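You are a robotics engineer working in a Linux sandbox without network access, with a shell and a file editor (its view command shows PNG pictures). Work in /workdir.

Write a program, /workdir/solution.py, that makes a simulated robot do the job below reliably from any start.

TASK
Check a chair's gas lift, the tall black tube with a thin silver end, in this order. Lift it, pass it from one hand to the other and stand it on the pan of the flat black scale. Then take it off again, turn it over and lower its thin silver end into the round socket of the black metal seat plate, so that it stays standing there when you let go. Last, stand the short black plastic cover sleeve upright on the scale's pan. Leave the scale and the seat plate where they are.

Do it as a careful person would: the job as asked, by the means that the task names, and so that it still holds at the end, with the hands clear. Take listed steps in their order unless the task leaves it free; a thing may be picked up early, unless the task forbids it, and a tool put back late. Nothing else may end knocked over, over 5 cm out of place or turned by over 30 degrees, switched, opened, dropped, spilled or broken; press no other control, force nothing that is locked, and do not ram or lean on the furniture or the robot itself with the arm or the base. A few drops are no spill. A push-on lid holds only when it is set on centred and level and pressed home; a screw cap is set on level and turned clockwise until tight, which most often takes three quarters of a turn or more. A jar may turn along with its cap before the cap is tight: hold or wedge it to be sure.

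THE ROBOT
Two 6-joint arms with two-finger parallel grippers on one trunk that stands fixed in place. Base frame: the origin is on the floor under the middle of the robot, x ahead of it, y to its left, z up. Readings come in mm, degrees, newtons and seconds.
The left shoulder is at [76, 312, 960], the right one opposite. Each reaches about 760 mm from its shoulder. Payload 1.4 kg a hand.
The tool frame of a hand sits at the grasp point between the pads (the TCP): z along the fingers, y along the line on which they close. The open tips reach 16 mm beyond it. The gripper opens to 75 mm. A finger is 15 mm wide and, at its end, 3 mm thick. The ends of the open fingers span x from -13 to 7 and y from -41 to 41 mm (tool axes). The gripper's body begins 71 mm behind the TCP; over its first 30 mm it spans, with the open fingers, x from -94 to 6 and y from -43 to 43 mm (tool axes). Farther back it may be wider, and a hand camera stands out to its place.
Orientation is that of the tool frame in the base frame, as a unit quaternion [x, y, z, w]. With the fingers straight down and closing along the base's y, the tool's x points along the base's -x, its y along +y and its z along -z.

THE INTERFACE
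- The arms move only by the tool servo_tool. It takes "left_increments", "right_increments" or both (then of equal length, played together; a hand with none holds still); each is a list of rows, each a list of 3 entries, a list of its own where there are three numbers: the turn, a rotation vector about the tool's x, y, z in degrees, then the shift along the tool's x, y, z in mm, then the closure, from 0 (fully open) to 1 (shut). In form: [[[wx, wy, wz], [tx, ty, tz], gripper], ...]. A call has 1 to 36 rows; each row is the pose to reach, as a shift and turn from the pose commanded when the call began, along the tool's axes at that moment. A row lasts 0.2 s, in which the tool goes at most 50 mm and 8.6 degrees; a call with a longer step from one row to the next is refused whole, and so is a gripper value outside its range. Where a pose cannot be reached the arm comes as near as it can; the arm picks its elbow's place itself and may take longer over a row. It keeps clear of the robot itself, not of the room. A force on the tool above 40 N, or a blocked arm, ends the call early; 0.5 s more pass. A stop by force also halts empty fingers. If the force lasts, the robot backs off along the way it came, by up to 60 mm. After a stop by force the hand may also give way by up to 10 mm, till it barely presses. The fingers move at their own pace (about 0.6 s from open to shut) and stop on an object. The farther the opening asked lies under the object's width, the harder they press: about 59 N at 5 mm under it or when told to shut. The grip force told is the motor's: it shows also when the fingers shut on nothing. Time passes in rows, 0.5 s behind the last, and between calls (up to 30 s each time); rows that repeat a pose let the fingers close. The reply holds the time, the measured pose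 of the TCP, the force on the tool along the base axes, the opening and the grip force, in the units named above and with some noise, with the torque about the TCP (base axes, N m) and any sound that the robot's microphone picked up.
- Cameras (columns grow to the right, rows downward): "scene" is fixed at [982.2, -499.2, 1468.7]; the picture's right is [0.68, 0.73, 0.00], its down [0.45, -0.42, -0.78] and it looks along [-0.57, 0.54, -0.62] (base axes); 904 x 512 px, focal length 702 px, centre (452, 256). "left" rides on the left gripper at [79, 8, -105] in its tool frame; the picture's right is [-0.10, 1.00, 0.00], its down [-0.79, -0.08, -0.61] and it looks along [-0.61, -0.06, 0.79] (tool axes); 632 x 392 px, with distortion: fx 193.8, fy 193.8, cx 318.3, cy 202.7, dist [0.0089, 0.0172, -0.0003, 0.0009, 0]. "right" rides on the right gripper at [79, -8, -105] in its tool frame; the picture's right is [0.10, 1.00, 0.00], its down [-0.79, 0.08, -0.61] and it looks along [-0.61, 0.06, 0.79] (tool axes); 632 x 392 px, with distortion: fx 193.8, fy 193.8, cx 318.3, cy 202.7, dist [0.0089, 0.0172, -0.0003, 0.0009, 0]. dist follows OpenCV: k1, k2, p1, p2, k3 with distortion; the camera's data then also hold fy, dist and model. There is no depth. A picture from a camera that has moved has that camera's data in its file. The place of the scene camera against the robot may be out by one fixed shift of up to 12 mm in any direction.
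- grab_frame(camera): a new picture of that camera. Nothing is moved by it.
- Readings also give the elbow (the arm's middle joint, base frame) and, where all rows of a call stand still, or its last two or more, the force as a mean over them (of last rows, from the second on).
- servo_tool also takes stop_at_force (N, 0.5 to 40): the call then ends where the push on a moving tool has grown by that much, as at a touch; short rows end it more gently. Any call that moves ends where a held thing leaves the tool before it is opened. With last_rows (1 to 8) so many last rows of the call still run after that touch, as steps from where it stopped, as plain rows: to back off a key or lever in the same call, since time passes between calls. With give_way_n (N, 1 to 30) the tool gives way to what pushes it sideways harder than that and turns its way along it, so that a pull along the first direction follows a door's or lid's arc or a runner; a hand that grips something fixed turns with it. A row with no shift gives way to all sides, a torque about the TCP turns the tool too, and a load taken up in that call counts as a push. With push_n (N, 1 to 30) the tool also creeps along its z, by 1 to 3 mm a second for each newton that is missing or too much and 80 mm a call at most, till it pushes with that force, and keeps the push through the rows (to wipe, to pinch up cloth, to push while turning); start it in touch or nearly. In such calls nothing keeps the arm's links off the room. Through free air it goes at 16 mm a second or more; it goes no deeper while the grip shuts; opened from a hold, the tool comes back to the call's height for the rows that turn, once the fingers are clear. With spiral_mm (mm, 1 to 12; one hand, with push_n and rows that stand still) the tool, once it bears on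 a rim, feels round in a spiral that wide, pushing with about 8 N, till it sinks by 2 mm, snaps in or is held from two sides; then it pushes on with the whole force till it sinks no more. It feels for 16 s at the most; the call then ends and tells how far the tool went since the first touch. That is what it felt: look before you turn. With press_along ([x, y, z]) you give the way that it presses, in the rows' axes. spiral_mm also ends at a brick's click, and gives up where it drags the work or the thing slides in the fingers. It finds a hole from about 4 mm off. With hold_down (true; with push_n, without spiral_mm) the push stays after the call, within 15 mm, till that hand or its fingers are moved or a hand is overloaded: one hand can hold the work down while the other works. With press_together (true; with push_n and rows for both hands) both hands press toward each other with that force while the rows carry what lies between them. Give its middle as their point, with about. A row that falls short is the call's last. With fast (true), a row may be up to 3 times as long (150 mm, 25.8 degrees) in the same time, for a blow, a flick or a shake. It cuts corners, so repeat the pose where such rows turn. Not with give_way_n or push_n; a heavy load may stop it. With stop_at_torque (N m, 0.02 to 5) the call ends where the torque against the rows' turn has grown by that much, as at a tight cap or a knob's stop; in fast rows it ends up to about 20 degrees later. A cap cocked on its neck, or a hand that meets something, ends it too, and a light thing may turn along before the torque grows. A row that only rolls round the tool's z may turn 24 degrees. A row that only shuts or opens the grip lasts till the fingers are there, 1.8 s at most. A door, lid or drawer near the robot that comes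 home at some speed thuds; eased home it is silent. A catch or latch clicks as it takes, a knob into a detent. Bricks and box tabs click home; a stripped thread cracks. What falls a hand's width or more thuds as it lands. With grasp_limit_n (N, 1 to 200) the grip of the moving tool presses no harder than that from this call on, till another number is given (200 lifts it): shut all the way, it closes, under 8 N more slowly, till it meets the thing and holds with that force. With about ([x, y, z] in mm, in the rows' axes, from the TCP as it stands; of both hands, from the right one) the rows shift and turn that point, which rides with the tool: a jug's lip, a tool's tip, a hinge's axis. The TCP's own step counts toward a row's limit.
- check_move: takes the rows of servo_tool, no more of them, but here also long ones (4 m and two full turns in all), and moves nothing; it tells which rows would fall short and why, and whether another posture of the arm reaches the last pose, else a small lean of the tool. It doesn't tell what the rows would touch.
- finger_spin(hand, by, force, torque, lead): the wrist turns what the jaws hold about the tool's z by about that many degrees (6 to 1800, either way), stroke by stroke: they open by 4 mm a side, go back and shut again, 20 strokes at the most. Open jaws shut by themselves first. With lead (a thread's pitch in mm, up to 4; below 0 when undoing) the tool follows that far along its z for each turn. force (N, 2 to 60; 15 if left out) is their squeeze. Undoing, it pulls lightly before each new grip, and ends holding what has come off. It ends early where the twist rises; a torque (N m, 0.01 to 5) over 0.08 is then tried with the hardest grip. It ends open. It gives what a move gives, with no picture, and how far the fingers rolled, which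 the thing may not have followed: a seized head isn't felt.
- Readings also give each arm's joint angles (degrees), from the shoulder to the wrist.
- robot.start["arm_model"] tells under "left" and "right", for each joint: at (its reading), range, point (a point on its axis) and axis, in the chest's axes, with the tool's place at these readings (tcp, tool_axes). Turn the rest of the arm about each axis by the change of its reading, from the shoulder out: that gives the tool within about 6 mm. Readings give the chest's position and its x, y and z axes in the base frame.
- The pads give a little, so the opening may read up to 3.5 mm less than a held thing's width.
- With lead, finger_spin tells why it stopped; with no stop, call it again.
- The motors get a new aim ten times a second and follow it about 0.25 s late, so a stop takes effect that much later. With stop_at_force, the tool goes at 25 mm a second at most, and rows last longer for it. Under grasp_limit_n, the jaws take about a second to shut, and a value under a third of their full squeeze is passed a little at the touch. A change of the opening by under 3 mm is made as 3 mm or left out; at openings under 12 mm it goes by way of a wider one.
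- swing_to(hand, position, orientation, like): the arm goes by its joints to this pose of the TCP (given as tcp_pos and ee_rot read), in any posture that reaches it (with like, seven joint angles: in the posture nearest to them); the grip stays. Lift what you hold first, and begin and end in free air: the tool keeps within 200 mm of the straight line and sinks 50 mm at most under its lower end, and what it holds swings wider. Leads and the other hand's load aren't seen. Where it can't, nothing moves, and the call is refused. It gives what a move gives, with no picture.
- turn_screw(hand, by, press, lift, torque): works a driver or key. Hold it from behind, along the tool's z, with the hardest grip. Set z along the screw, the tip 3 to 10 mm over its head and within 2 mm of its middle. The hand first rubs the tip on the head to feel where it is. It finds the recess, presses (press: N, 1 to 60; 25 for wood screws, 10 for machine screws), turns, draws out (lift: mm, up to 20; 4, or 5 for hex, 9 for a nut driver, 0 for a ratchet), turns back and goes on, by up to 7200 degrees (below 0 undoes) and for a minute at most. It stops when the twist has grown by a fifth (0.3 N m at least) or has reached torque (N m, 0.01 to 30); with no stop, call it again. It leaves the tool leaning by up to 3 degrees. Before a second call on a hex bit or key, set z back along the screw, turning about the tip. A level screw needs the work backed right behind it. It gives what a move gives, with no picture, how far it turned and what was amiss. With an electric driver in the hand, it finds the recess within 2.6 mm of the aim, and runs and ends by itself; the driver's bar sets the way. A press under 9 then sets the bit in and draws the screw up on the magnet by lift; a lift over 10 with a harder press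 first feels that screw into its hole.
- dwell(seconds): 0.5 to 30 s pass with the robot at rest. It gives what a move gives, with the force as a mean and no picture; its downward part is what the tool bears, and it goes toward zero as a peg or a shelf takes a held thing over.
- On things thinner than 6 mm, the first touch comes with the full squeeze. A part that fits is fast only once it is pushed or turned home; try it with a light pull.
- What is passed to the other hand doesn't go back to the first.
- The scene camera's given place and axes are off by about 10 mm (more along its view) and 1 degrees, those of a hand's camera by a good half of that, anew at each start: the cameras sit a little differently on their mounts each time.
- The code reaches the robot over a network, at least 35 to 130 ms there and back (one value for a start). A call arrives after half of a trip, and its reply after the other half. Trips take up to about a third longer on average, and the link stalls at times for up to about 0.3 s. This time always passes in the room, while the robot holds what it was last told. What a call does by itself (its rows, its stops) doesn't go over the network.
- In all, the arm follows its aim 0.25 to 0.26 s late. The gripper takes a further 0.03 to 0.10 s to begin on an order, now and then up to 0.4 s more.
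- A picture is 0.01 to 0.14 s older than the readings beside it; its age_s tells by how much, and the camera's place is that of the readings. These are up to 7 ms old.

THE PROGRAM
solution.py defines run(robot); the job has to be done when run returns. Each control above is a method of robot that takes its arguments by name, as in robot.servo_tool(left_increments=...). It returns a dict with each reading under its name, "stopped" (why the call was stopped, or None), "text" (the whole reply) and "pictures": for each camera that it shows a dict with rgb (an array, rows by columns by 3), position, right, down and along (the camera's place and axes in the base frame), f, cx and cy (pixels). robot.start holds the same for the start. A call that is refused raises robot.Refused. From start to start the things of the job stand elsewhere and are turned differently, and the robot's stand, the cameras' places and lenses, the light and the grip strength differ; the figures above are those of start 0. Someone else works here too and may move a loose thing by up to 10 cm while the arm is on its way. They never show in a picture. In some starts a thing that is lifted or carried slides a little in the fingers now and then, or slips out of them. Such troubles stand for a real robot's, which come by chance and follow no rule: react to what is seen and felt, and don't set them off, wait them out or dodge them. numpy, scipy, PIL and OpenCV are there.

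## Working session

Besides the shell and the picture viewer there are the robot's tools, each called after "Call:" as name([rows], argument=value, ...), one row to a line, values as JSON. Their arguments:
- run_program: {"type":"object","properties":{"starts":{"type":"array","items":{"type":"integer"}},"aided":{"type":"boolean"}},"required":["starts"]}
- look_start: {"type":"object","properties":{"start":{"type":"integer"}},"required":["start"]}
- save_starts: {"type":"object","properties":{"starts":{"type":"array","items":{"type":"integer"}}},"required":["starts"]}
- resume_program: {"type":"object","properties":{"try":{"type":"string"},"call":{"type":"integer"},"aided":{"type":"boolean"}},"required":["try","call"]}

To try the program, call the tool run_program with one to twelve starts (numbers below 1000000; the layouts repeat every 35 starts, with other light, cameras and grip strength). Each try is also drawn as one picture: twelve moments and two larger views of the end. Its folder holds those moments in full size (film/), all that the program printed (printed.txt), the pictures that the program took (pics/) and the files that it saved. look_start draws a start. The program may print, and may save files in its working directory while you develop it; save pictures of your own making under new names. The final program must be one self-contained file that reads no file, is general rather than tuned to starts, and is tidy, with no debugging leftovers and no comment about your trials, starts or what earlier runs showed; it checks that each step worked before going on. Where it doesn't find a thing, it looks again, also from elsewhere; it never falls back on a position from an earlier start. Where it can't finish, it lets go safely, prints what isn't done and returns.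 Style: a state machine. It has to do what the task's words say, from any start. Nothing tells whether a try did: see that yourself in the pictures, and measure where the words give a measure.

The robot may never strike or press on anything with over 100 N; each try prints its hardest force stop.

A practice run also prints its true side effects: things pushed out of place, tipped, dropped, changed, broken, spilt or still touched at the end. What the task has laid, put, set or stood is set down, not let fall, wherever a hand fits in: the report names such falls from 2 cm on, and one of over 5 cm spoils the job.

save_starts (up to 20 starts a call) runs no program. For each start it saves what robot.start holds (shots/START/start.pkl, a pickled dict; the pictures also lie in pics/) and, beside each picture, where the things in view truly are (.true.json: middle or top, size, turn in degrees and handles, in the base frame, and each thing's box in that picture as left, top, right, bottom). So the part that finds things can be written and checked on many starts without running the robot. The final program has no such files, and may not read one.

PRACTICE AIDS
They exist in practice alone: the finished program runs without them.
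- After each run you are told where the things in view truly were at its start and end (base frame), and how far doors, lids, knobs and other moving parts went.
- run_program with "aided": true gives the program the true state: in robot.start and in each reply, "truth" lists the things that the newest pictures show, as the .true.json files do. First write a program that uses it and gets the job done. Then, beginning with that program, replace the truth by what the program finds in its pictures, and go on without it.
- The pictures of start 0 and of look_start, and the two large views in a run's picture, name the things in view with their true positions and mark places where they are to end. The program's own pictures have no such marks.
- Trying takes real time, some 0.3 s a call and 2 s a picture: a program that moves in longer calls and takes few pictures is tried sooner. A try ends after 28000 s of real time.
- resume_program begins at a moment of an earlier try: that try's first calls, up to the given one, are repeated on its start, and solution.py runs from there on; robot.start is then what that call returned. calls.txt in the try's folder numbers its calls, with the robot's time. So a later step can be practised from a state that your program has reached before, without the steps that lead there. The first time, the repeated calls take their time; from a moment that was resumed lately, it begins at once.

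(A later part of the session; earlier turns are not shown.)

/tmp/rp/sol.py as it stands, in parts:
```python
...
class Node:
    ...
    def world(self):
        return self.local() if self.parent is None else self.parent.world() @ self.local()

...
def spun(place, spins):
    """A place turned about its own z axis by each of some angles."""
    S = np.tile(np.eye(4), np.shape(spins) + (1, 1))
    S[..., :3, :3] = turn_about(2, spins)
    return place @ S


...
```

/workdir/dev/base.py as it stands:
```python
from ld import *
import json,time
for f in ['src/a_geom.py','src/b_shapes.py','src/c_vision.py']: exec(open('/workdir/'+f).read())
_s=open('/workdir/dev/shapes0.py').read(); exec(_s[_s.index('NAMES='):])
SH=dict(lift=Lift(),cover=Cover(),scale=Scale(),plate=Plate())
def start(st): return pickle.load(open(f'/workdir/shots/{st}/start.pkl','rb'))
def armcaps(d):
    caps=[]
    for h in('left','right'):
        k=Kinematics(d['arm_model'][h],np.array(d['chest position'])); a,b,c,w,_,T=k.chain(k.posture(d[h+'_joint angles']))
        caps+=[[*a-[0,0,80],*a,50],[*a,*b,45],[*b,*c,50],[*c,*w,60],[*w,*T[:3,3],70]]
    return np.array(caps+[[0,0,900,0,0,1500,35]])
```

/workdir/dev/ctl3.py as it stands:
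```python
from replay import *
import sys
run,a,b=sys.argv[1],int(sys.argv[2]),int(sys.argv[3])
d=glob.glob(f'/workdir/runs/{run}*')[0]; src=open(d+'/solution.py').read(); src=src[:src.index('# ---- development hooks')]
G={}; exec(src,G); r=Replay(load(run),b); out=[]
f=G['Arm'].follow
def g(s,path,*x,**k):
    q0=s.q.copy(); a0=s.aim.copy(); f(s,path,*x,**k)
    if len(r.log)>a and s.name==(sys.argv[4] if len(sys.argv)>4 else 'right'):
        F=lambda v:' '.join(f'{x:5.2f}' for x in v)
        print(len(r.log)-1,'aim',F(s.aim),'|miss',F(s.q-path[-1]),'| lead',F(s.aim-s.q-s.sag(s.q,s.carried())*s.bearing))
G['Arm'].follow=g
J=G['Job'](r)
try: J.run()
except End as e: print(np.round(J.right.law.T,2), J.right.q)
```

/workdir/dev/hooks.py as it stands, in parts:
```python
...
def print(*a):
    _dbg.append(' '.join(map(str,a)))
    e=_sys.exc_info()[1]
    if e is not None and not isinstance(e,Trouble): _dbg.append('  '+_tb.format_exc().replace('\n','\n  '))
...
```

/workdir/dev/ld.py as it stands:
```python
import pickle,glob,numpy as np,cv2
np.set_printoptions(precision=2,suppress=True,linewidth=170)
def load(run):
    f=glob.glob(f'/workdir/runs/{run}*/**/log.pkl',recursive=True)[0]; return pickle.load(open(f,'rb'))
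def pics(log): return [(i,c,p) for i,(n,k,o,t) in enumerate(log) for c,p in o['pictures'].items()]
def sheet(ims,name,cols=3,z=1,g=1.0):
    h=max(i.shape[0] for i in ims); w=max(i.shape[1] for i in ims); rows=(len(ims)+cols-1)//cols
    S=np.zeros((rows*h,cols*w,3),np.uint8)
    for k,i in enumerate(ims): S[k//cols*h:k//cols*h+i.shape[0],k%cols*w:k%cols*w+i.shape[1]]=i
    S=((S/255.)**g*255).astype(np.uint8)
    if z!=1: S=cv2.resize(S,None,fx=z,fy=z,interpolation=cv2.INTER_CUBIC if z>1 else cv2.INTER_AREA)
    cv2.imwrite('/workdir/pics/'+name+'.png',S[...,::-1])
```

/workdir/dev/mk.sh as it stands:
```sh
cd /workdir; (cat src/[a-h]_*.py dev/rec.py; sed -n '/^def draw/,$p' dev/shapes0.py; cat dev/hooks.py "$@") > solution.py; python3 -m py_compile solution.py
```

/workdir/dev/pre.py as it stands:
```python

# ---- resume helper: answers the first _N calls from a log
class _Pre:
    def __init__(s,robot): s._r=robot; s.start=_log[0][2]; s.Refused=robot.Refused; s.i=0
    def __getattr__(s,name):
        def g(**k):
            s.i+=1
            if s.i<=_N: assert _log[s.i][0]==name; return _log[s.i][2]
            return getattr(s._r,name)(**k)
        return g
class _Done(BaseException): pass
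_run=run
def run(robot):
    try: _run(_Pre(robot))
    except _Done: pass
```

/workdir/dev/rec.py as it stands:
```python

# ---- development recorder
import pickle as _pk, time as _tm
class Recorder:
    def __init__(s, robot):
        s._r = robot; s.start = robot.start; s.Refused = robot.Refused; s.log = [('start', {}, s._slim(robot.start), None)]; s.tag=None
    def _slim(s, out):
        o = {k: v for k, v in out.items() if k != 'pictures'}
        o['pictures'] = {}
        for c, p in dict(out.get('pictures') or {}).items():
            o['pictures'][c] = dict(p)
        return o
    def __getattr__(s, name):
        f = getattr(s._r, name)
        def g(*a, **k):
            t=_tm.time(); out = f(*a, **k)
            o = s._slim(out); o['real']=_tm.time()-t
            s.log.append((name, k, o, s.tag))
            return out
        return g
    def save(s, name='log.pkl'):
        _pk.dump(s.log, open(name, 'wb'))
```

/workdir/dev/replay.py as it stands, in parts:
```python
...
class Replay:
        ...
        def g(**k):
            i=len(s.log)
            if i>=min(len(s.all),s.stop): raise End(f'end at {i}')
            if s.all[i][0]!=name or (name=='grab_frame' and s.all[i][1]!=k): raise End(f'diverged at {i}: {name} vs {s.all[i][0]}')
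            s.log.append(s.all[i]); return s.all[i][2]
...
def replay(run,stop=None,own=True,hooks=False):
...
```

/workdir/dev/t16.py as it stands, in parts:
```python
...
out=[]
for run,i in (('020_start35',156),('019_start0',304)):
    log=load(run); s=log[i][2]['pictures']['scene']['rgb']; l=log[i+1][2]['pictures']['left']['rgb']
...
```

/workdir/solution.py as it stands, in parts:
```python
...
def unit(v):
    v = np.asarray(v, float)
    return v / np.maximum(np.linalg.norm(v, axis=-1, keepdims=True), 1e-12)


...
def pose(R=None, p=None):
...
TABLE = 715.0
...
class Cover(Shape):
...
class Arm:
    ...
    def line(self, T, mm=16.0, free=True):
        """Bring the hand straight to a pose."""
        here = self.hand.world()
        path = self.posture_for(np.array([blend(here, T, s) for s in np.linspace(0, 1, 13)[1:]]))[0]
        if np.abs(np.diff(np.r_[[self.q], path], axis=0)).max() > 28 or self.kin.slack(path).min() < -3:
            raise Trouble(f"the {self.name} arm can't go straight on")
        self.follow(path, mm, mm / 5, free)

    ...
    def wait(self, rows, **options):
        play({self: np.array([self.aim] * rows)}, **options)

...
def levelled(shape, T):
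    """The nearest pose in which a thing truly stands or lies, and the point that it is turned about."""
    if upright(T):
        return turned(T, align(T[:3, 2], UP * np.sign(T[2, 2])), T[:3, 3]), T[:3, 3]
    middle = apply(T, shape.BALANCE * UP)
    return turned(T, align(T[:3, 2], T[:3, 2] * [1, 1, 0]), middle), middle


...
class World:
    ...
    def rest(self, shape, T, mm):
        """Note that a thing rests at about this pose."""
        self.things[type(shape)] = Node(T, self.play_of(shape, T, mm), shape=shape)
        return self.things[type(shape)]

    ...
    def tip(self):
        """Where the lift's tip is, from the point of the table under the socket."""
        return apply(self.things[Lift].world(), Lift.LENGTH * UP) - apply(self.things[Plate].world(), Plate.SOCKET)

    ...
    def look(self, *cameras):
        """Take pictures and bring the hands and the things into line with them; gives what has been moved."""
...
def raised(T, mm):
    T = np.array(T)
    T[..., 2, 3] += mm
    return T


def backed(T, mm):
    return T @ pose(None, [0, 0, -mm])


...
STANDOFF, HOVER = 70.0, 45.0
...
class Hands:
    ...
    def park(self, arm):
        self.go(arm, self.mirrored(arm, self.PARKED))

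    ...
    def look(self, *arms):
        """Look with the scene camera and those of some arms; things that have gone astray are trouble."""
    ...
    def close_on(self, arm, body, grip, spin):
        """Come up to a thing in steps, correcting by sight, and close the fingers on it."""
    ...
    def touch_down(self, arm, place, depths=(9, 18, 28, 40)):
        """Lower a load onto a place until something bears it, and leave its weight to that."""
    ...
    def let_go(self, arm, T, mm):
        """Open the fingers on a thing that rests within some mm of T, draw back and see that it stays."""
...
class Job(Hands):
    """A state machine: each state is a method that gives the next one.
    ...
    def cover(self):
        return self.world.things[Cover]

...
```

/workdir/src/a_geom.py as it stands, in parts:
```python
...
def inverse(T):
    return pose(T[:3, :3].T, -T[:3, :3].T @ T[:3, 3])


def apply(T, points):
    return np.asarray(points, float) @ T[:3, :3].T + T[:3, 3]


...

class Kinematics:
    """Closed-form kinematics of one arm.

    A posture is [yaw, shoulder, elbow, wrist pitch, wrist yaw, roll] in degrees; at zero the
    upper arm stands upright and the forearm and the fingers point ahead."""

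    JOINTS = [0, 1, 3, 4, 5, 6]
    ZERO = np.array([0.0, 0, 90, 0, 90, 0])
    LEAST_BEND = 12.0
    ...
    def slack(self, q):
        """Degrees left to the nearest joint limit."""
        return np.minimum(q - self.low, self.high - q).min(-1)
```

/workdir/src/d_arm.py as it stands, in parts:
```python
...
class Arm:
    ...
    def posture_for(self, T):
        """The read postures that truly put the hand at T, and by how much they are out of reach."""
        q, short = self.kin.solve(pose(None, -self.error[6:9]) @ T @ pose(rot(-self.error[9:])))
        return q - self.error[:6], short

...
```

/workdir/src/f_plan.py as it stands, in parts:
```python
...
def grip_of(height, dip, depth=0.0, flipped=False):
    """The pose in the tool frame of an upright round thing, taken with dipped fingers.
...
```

View /tmp/o.png

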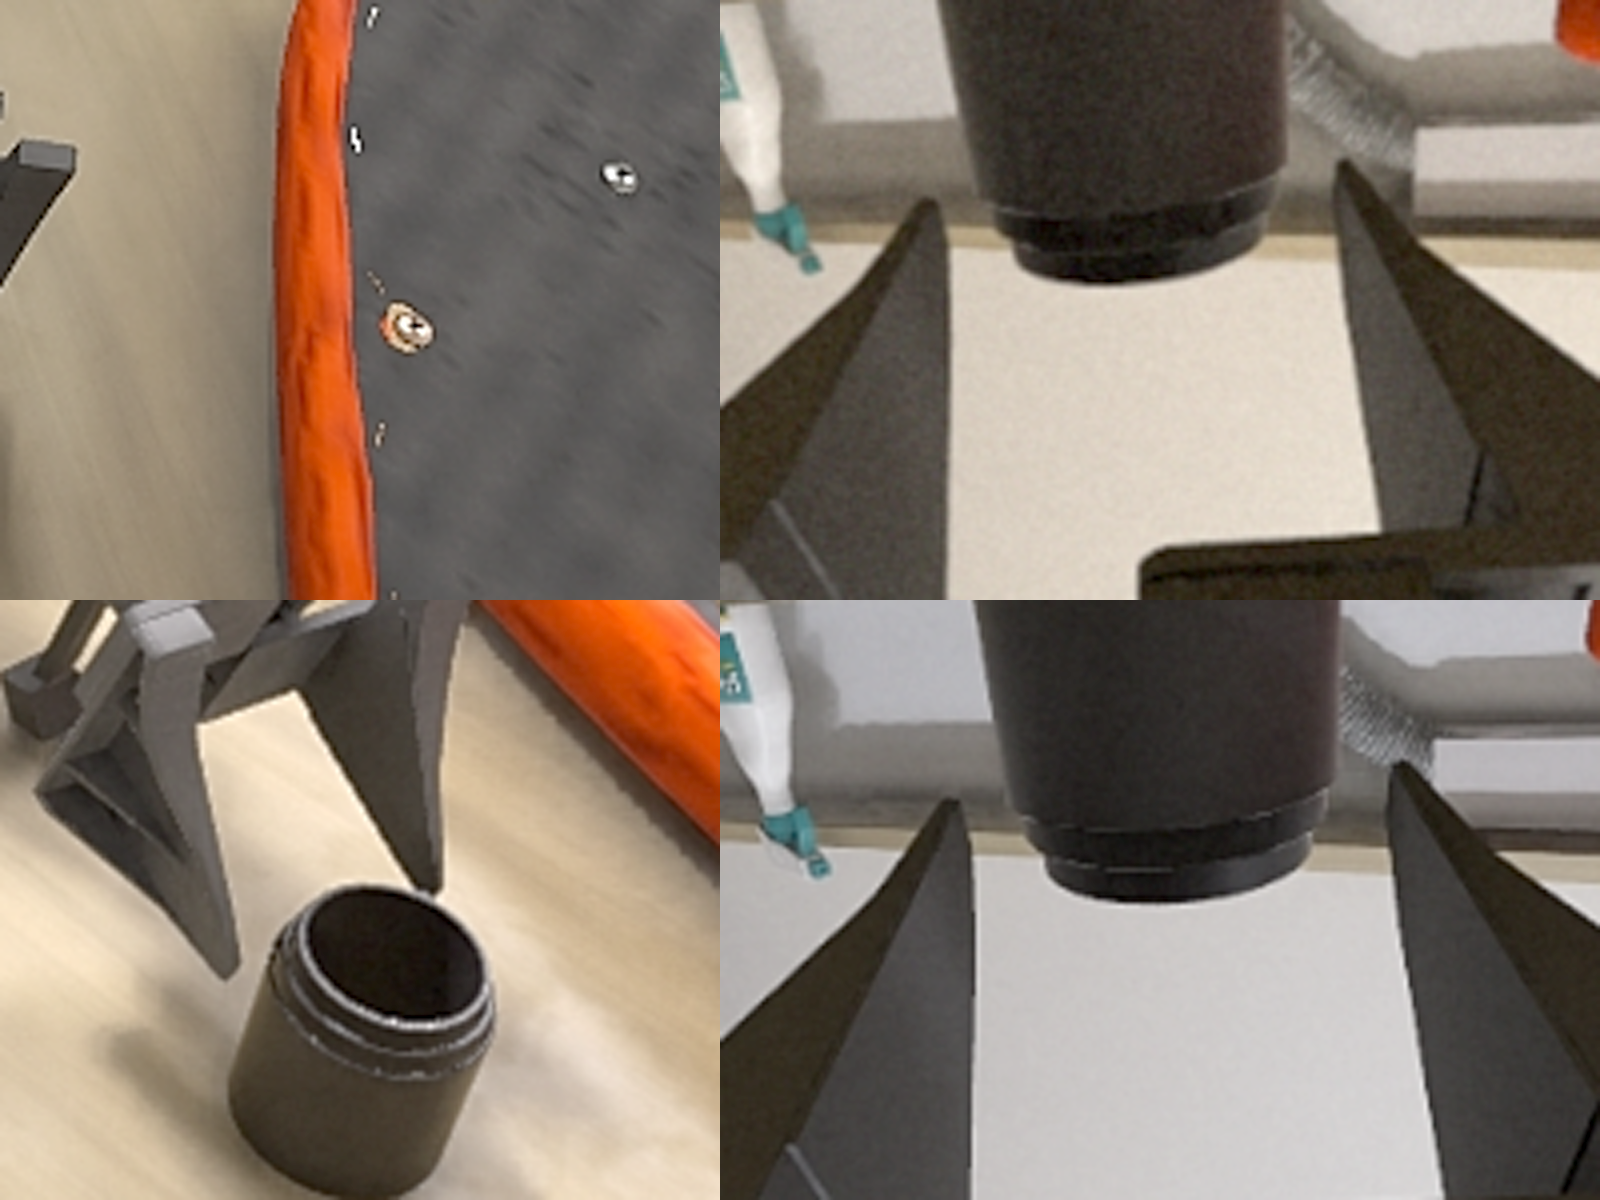

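```bash
cd /workdir/dev && cat > t17.py <<'E'
from replay import *
J,G,loc=replay('020_start35',158); g=type('g',(),G); a=J.left; body=J.cover; spins=np.arange(-180,180,1.)
for LB in (12,8):
  G['Kinematics'].LEAST_BEND=LB
  for h,d in ((68,13),(65.5,15),(64,15),(63,16),(61,16),(62,17),(61,18),(58,18),(58,20),(56,21)):
    T=g.spun(body.world(),spins)@g.inverse(g.grip_of(h,d,-20)); q,short=a.posture_for(T); k=(short+1000*(a.kin.slack(q)<3)).argmin()
    dep=-20-short[k]*1.03; c,s=np.cos(np.radians(d)),np.sin(np.radians(d))
    print(LB,h,d,f'dep {dep:.1f} tip {dep+16*c:.1f} at h {h-16*s:.1f} camera centre {g.apply(T[k],a.nominal_mount[:3,3])[2]-715:.1f} side {q[k,4]:.0f}')
E
python t17.py
```

```text
replay: End('end at 158')
12 68 13 dep -28.1 tip -12.5 at h 64.4 camera centre 14.1 side 5
12 65.5 15 dep -30.9 tip -15.4 at h 61.4 camera centre 15.9 side 5
12 64 15 dep -31.1 tip -15.6 at h 59.9 camera centre 14.4 side 5
12 63 16 dep -32.6 tip -17.2 at h 58.6 camera centre 15.5 side 5
12 61 16 dep -32.8 tip -17.5 at h 56.6 camera centre 13.5 side 5
12 62 17 dep -34.1 tip -18.8 at h 57.3 camera centre 16.6 side 5
12 61 18 dep -35.8 tip -20.6 at h 56.1 camera centre 17.8 side 5
12 58 18 dep -36.2 tip -21.0 at h 53.1 camera centre 14.8 side 5
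12 58 20 dep -39.5 tip -24.5 at h 52.5 camera centre 19.2 side 5
12 56 21 dep -41.6 tip -26.6 at h 50.3 camera centre 19.4 side 5
8 68 13 dep -26.4 tip -10.8 at h 64.4 camera centre 14.1 side 5
8 65.5 15 dep -29.2 tip -13.8 at h 61.4 camera centre 15.9 side 5
8 64 15 dep -29.5 tip -14.0 at h 59.9 camera centre 14.4 side 5
8 63 16 dep -30.9 tip -15.6 at h 58.6 camera centre 15.5 side 5
8 61 16 dep -31.2 tip -15.9 at h 56.6 camera centre 13.5 side 5
8 62 17 dep -32.5 tip -17.2 at h 57.3 camera centre 16.6 side 5
8 61 18 dep -34.2 tip -19.0 at h 56.1 camera centre 17.8 side 5
8 58 18 dep -34.6 tip -19.4 at h 53.1 camera centre 14.8 side 5
8 58 20 dep -37.9 tip -22.9 at h 52.5 camera centre 19.2 side 5
8 56 21 dep -40.0 tip -25.0 at h 50.3 camera centre 19.4 side 5
```

```bash
cd /workdir && grep 'STATE take_cover' runs/020_start40/dbg.txt; cat > dev/exp5.py <<'E'
_log=_pk.load(open('/workdir/runs/020_start40/log.pkl','rb')); _N=NCALL
def _exp(J):
    a=J.left; W=J.world
    J.park(J.right)
    def rel():
        G=inverse(J.cover.world())@a.hand.world(); tip=apply(G,[0,0,16]); return f'tip {tip[:2]@unit(G[:2,2]):.1f} side {tip[:2]@unit(G[:2,1]):.1f} h {tip[2]:.1f} dip {-np.degrees(np.arcsin(G[2,2])):.1f}'
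    for k,(h,d,dep,sq) in enumerate(TRIALS):
        body=J.cover; spins=np.arange(-180,180,1.)
        grip=grip_of(h,d,dep); q,short=a.posture_for(spun(body.world(),spins)@inverse(grip))
        spin=spins[(np.abs(q[:,4])+100*short+1000*(a.kin.slack(q)<3)+1000*(np.abs(q[:,5])>20)).argmin()]
        Cover.SQUEEZE=sq; Cover.RADIUS=33.3
        print('TRIAL',h,d,dep,sq)
        g=a.grip
        def grip_(c,**o):
            if c: print('  closing',rel())
            g(c,**o)
            if c: print('  gap',a.gap); a.gap=max(a.gap,60) if a.gap>45 else a.gap
        a.grip=grip_
        try:
            J.close_on(a,body,grip,spin)
            a.line(raised(a.hand.world(),12),8.); a.wait(20); print('  gap',a.gap); J.look(a); print('  after',rel())
            J.touch_down(a,pose(None,[*body.world()[:2,3],TABLE])@pose(levelled(body.shape,body.world())[0][:3,:3]))
            J.let_go(a,pose(None,[*body.world()[:2,3],TABLE]),6)
        except Trouble as e:
            print('  trouble',str(e)[:40])
            if a.load is not None: W.rest(body.shape,pose(None,[*body.world()[:2,3],TABLE]),10); a.load=None; a.bearing=0.
            a.grip(0.); a.line(backed(a.hand.world(),STANDOFF))
            for _ in range(2):
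                try: J.look(a)
                except Trouble as e: print('  ',e)
        a.grip=g
    raise _Done()
Job.take_cover=_exp
E
N=$(grep 'STATE take_cover' runs/020_start40/dbg.txt | head -1 | awk '{print $3}'); (cat runs/020_start40/solution.py dev/pre.py; echo "NCALL=$N; TRIALS=[(63,15,-29,14),(63,15,-32,14),(63,15,-32,5),(56,21,-32,14),(56,21,-32,5),(56,21,-35,5),(66,14,-29,14),(66,14,-29,5)]"; cat dev/exp5.py) > solution.py; echo $N
```

```text
STATE take_cover 157 t 296.3
157
```

Call:
resume_program(try="020_start40", call=157, aided=true)

```text
start 40: the program ran to its end; ended at 626 s after 153 calls; force stops 0; side effects: none; picture: runs/021_start40/film.png
truly, at the start (base frame, mm): gas lift middle [463.0, 122.0, 860.0], turned -154.0 degrees; parts scale pan top [458.0, -10.0, 733.0], turned -90.0 degrees; gas lift socket top [468.0, -242.0, 746.0], turned 77.0 degrees; gas lift cover middle [633.0, 58.0, 746.0], turned 64.0 degrees; tilt tension knob middle [373.0, -221.0, 764.0], turned to 0.0 degrees (shut 0.0, open 720.0); parts scale tare button middle [354.0, -65.0, 734.0], slid to -0.0 (shut 0.0, open 2.0); seat plate middle [424.0, -232.0, 746.0], turned 77.0 degrees; parts scale middle [440.0, -10.0, 724.0], turned -90.0 degrees; height lever middle [508.0, -65.0, 746.0], turned to -0.0 degrees (shut 0.0, open 6.0)
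truly, at the end (base frame, mm): gas lift middle [468.0, -242.0, 889.0], turned -140.0 degrees; parts scale pan top [458.0, -10.0, 733.0], turned -90.0 degrees; gas lift socket top [468.0, -242.0, 746.0], turned 77.0 degrees; gas lift cover middle [742.0, 12.0, 746.0], turned 89.0 degrees; inner sleeve of the cover middle [742.0, 12.0, 762.0], slid to -0.0 (shut 0.0, open 46.0); middle sleeve of the cover middle [742.0, 12.0, 754.0], slid to -0.0 (shut 0.0, open 46.0); height lever middle [508.0, -65.0, 746.0], turned to -0.0 degrees (shut 0.0, open 6.0); parts scale middle [440.0, -10.0, 724.0], turned -90.0 degrees; short screw middle [787.0, 274.0, 790.0], turned -105.0 degrees; parts scale tare button middle [354.0, -65.0, 734.0], slid to -0.0 (shut 0.0, open 2.0); seat plate middle [424.0, -232.0, 746.0], turned 77.0 degrees; tilt tension knob middle [373.0, -221.0, 764.0], turned to 0.0 degrees (shut 0.0, open 720.0); chair seat middle [888.0, 415.0, 763.0], turned -105.0 degrees
truly, parts that move: tilt tension knob turns from 0 (shut) to 720 (open) degrees: 0 at the start, 0 to 0 on the way, 0 at the end; parts scale tare button slides from 0 (shut) to 2 (open) mm: -0 at the start, -0 to -0 on the way, -0 at the end; height lever turns from 0 (shut) to 6 (open) degrees: -0 at the start, -0 to -0 on the way, -0 at the end; inner sleeve of the cover slides from 0 (shut) to 46 (open) mm: -0 at the start, -0 to -0 on the way, -0 at the end; middle sleeve of the cover slides from 0 (shut) to 46 (open) mm: -0 at the start, -0 to -0 on the way, -0 at the end; top drawer slides from 0 (shut) to 380 (open) mm: 0 at the start, 0 to 0 on the way, 0 at the end; pack release turns from 0 (shut) to 12 (open) degrees: -0 at the start, -0 to -0 on the way, -0 at the end;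 driver bit turns from 0 (shut) to 360 (open) degrees: -0 at the start, -0 to -0 on the way, -0 at the end
TRIAL 63 15 -29 14
TRIAL 63 15 -32 14
TRIAL 63 15 -32 5
TRIAL 56 21 -32 14
TRIAL 56 21 -32 5
TRIAL 56 21 -35 5
TRIAL 66 14 -29 14
TRIAL 66 14 -29 5
```

```bash
cd /workdir && grep -E 'TRIAL|closing|  gap|trouble|after|EXC' runs/021*/dbg.txt | tr '\n' ' ' | sed 's/TRIAL/\nTRIAL/g' | cut -c1-200
```

```text
TRIAL 63 15 -29 14   closing tip -10.6 side 0.4 h 66.0 dip 14.1   gap 0.0   trouble the left fingers didn't close on the cov 
TRIAL 63 15 -32 14   trouble stopped in row 12 (left hand): the arm w 
TRIAL 63 15 -32 5   closing tip -14.6 side 1.5 h 64.5 dip 14.5   gap 0.7   trouble the left fingers didn't close on the cov 
TRIAL 56 21 -32 14   closing tip -16.6 side -1.4 h 51.5 dip 20.7   gap 0.0   trouble the left fingers didn't close on the cov 
TRIAL 56 21 -32 5   closing tip -16.0 side -0.5 h 52.0 dip 20.9   gap 0.0   trouble the left fingers didn't close on the cov 
TRIAL 56 21 -35 5   closing tip -20.1 side -0.1 h 49.7 dip 20.8   gap 0.7   trouble the left fingers didn't close on the cov 
TRIAL 66 14 -29 14   closing tip -11.8 side -1.0 h 66.7 dip 13.5   gap 0.3   trouble the left fingers didn't close on the cov 
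TRIAL 66 14 -29 5   closing tip -11.5 side -0.7 h 66.7 dip 13.6   gap 0.0   trouble the left fingers didn't close on the cov 
```

```bash
cd /workdir/dev && python ctl3.py 020_start54 150 182 right | cut -c1-170; python - <<'E'
from ld import *
log=load('020_start54')
for i in range(172,180):
    n,k,r=log[i][:3]
    if n=='servo_tool': print(i,len(k['right_increments']),np.round(k['right_increments'][-1][1],1),r['right_tcp_pos'],r['right_ft_force'],r['right_wrist_torque'],r['stopped'])
E
```

```text
151 aim -12.70  0.58 49.63 -34.82 -0.65  0.84 |miss -0.06 -0.25 -0.05 -0.32 -0.13 -0.09 | lead  0.05 -0.78  0.42  0.47 -0.03 -0.06
157 aim 11.34 58.36 -15.70 -18.76  0.54  0.78 |miss -0.13  0.08  0.28  0.30  0.26  0.26 | lead  0.27  0.85 -0.59  0.15 -0.05 -0.02
160 aim 11.53 63.53 -14.16 -26.43  0.02  0.91 |miss  0.15 -0.04  0.16 -0.40 -0.14 -0.28 | lead  0.11  0.89  0.14 -0.03 -0.19  0.31
163 aim 10.99 61.40 -14.95 -25.56  0.45  1.01 |miss -0.01 -0.17 -0.48 -0.21 -0.14  0.02 | lead -0.20 -1.00 -0.11  0.51  0.15  0.21
164 aim 11.43 73.75 -31.83 -18.29  0.46  1.03 |miss  0.15  0.13  0.46 -0.22  0.04  0.19 | lead  0.01  0.84 -0.64  0.71  0.05  0.03
167 aim 11.01 73.81 -32.55 -18.15  0.14  0.51 |miss -0.07  0.13 -0.02  0.45 -0.34 -0.07 | lead -0.22  0.73 -0.57  0.24  0.13 -0.30
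168 aim 11.33 71.74 -32.53 -19.02  0.48  0.92 |miss  0.00 -0.06 -0.71  0.16 -0.05 -0.07 | lead  0.03 -1.15  0.13 -0.34  0.18  0.12
169 aim 11.39 86.54 -55.49 -7.84  0.47  0.97 |miss  0.06 -0.45  1.59 -1.11 -0.09 -0.09 | lead -0.02  1.26 -1.65  1.41  0.27  0.17
172 aim 11.13 88.60 -59.61 -5.90  0.40  0.47 |miss -0.12  0.22  0.14 -0.02  0.08 -0.06 | lead -0.10  0.59 -0.20  0.32  0.10 -0.23
173 aim 11.39 86.59 -59.61 -5.90  0.34  0.83 |miss  0.01 -0.68 -1.10  1.14  0.06  0.04 | lead  0.03 -0.53  1.04 -0.84  0.04  0.04
174 aim 11.38 88.60 -59.09 -6.53  0.34  0.47 |miss  0.04  0.49  0.18  0.23  0.07 -0.06 | lead -0.02  0.32  0.28 -0.57  0.04 -0.23
Trouble in take_cover: stopped in row 9 (right hand): the arm was blocked (hand on something outside); the commanded pose is now the measured one
179 aim 11.23 80.27 -55.82 -3.84  0.39  0.49 |miss -0.10  0.39 -0.28  0.14  0.10  0.00 | lead -0.00 -1.62  0.75  0.17  0.07 -0.11
[[ 1.    1.02  1.    1.01  1.02  1.  ]
 [ 0.13  0.04  0.02  0.18  0.03  0.18]
 [ 0.06  0.07  0.06  0.02  0.04  0.05]
 [-0.1  -0.2   0.2  -0.02  0.14 -0.11]] [ 11.24  82.2  -56.37  -3.27   0.31   0.6 ]
172 11 [-1.  -4.   3.1] [778.9, -155.7, 772.5] [-10.7, -1.7, 2.3] [0.0, -0.08, 0.0] None
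173 15 [-25.6   3.7  -4. ] [782.6, -153.2, 789.3] [6.0, 0.3, -2.1] [-0.07, 0.05, -0.02] None
174 15 [27.5 -0.8  3.4] [776.7, -154.0, 767.9] [-10.3, -1.1, 2.3] [0.01, -0.04, 0.05] None
175 6 [0. 0. 0.] [776.7, -154.5, 767.0] [-10.3, -1.3, 2.7] [0.05, -0.09, -0.03] None
176 9 [-12.9  -1.   -1.1] [777.2, -154.8, 767.6] [-10.4, -2.8, 1.9] [0.03, -0.06, -0.01] stopped in row 9 (right hand): the arm was blocked (hand on something outside); the commanded pose is now the measured oneTraceback (most recent call last):
  File "<stdin>", line 5, in <module>
KeyError: 'right_increments'
```

```bash
cd /workdir && grep -c "has been moved" runs/0{10,12,17,20}*/dbg.txt | grep -v ':0'; grep -B7 -A3 "has been moved" runs/012_start11/dbg.txt runs/010_start3/dbg.txt | cut -c1-150 | sed 's/^runs.[0-9]*_//; s/.dbg.txt//' | head -30; cat dev/t10.py | head -30
```

```text
runs/010_start3/dbg.txt:1
runs/012_start11/dbg.txt:1
runs/017_start0/dbg.txt:2
runs/020_start35/dbg.txt:1
start11-  241 grip r 1.0 0.0
start11-Trouble in take_cover: the right fingers didn't close on the cover sleeve
start11-STATE recover 241 t 456.7
start11-  243 grip r 0.0 74.5
start11-  244 line r [-1.0 2.0 -2.0][-0.3 0.4 -0.0]
start11-  find cover sleeve 0.74 [714.8 -87.9 715.0][0.0 0.0 1.0]
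start11-  L247 slr se:95/-/- sc:-/-/- co:99/-/87 ga:81/-/- | [415.8 -258.5 891.0] t180.0 err [0.8 1.5 2.0] 180 tip [0.4 -0.4 31.0] 1.
start11:Trouble in recover: the cover sleeve has been moved
start11-STATE recover 247 t 465.7
start11-  249 line r [-0.3 -0.9 0.1][0.0 -0.0 0.1]
start11-  L252 slr se:96/-/- sc:80/-/- co:99/-/85 ga:81/-/- | [416.0 -258.8 891.0] t180.0 err [1.0 1.2 2.0] 180 tip [0.6 -0.4 31.0] 0
--
start3-STATE take_cover 172 t 250.5
start3-  hold left 13.9 [3.0 0.0 34.0] dip 45
start3-  hold right -1.1 [3.0 0.0 47.0] dip 26
start3-  173 go r 1 [-42, -15, 0, 85, 0, 0] [0.9 0.2 0.5][0.4 -0.1 0.1]
start3-  174 go l 1 [-13, 35, 9, 2, -8, 8] [-2.9 1.6 -5.3][0.1 0.8 -0.4]
start3-  find cover sleeve 0.77 [551.5 206.9 715.0][0.0 0.0 1.0]
start3-  L176 sl se:87/91 sc:85/97 co:97/85 ga:54/- | [550.8 207.3 746.0] t0.0 err [0.8 -0.7 0.0] 0 0.8s
start3:Trouble in take_cover: the cover sleeve has been moved
start3-STATE recover 176 t 262.2
start3-  L180 slr se:88/91/87 sc:85/97/- co:97/86/- ga:54/-/81 | [398.3 -220.3 891.0] t180.0 err [1.3 -0.3 2.0] 180 tip [1.0 0.4 31.0
start3-STATE take_cover 180 t 265.1
from fake import *
for st in map(int,sys.argv[1:]):
    J=Job(FakeRobot(st)); W=J.world; T=truth(st)
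    for k in T: W.rest(SH[k],T[k],.5)
    out=[]
    for lift in (True,False):
      if lift: W.rest(SH['lift'],W.seat(),1)
      else: W.rest(SH['lift'],T['lift'],1)
      for a in J.arms:
        row=''
        for s in (-20,-12,0,12):
            a.error[6]=s; a.place_hand(); sc,g,sp=J.hold_for(a,J.cover,ROUND_THE_COVER)
            row+='      none     ' if g is None else f' {sc:4.0f}:{inverse(g)[2,3]:.0f}/{inverse(g)[0,3]:3.0f}/y{abs(a.posture_for(spun(J.cover.world(),sp)@inverse(g))[0][4]):<2.0f}'
        out.append(a.name[0]+row)
    print(st,'\t',' |'.join(out[:2]),'\n\t',' |'.join(out[2:]),flush=True)
```

```bash
cd /workdir; sh dev/mk.sh; wc -l src/*.py solution.py; ls dev runs | head -150
```

```text
   173 src/a_geom.py
   194 src/b_shapes.py
   312 src/c_vision.py
   250 src/d_arm.py
   312 src/e_world.py
   183 src/f_plan.py
   191 src/g_hands.py
   351 src/h_job.py
  2063 solution.py
  4029 total
dev:
b_shapes_base.py
base.py
cal1.py
caps.py
ctl.py
ctl2.py
ctl3.py
det1.py
e1.py
e1b.py
e2.py
e3.py
efit.py
exp1.py
exp2.py
exp3.py
exp4.py
exp5.py
fake.py
feas.py
feas2.py
feas3.py
fit1.py
fit2.py
fit3.py
fit4.py
fit5.py
hooks.py
kin0.py
ld.py
lead
lead0.py
lead1.py
mk.sh
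mock.py
pre.py
rec.py
replay.py
rows
rows.py
shape.pkl
shapes0.py
show.sh
sub.py
t1.py
t10.py
t11.py
t12.py
t13.py
t14.py
t15.py
t16.py
t17.py
t2.py
t3.py
t4.py
t5.py
t6.py
t7.py
t8.py
t9.py
tools_list.py
top.py

runs:
003_start0
004_start6
005_start6
006_start11
007_start5
008_start5
009_start11
009_start13
009_start15
009_start27
009_start3
009_start6
010_start11
010_start13
010_start15
010_start3
011_start15
012_start0
012_start11
012_start15
012_start27
013_start0
014_start0
015_start27
016_start15
017_start0
017_start11
017_start2
017_start23
017_start29
017_start9
018_start0
019_start0
020_start35
020_start36
020_start39
020_start40
020_start42
020_start43
020_start45
020_start47
020_start49
020_start51
020_start53
020_start54
021_start40
```

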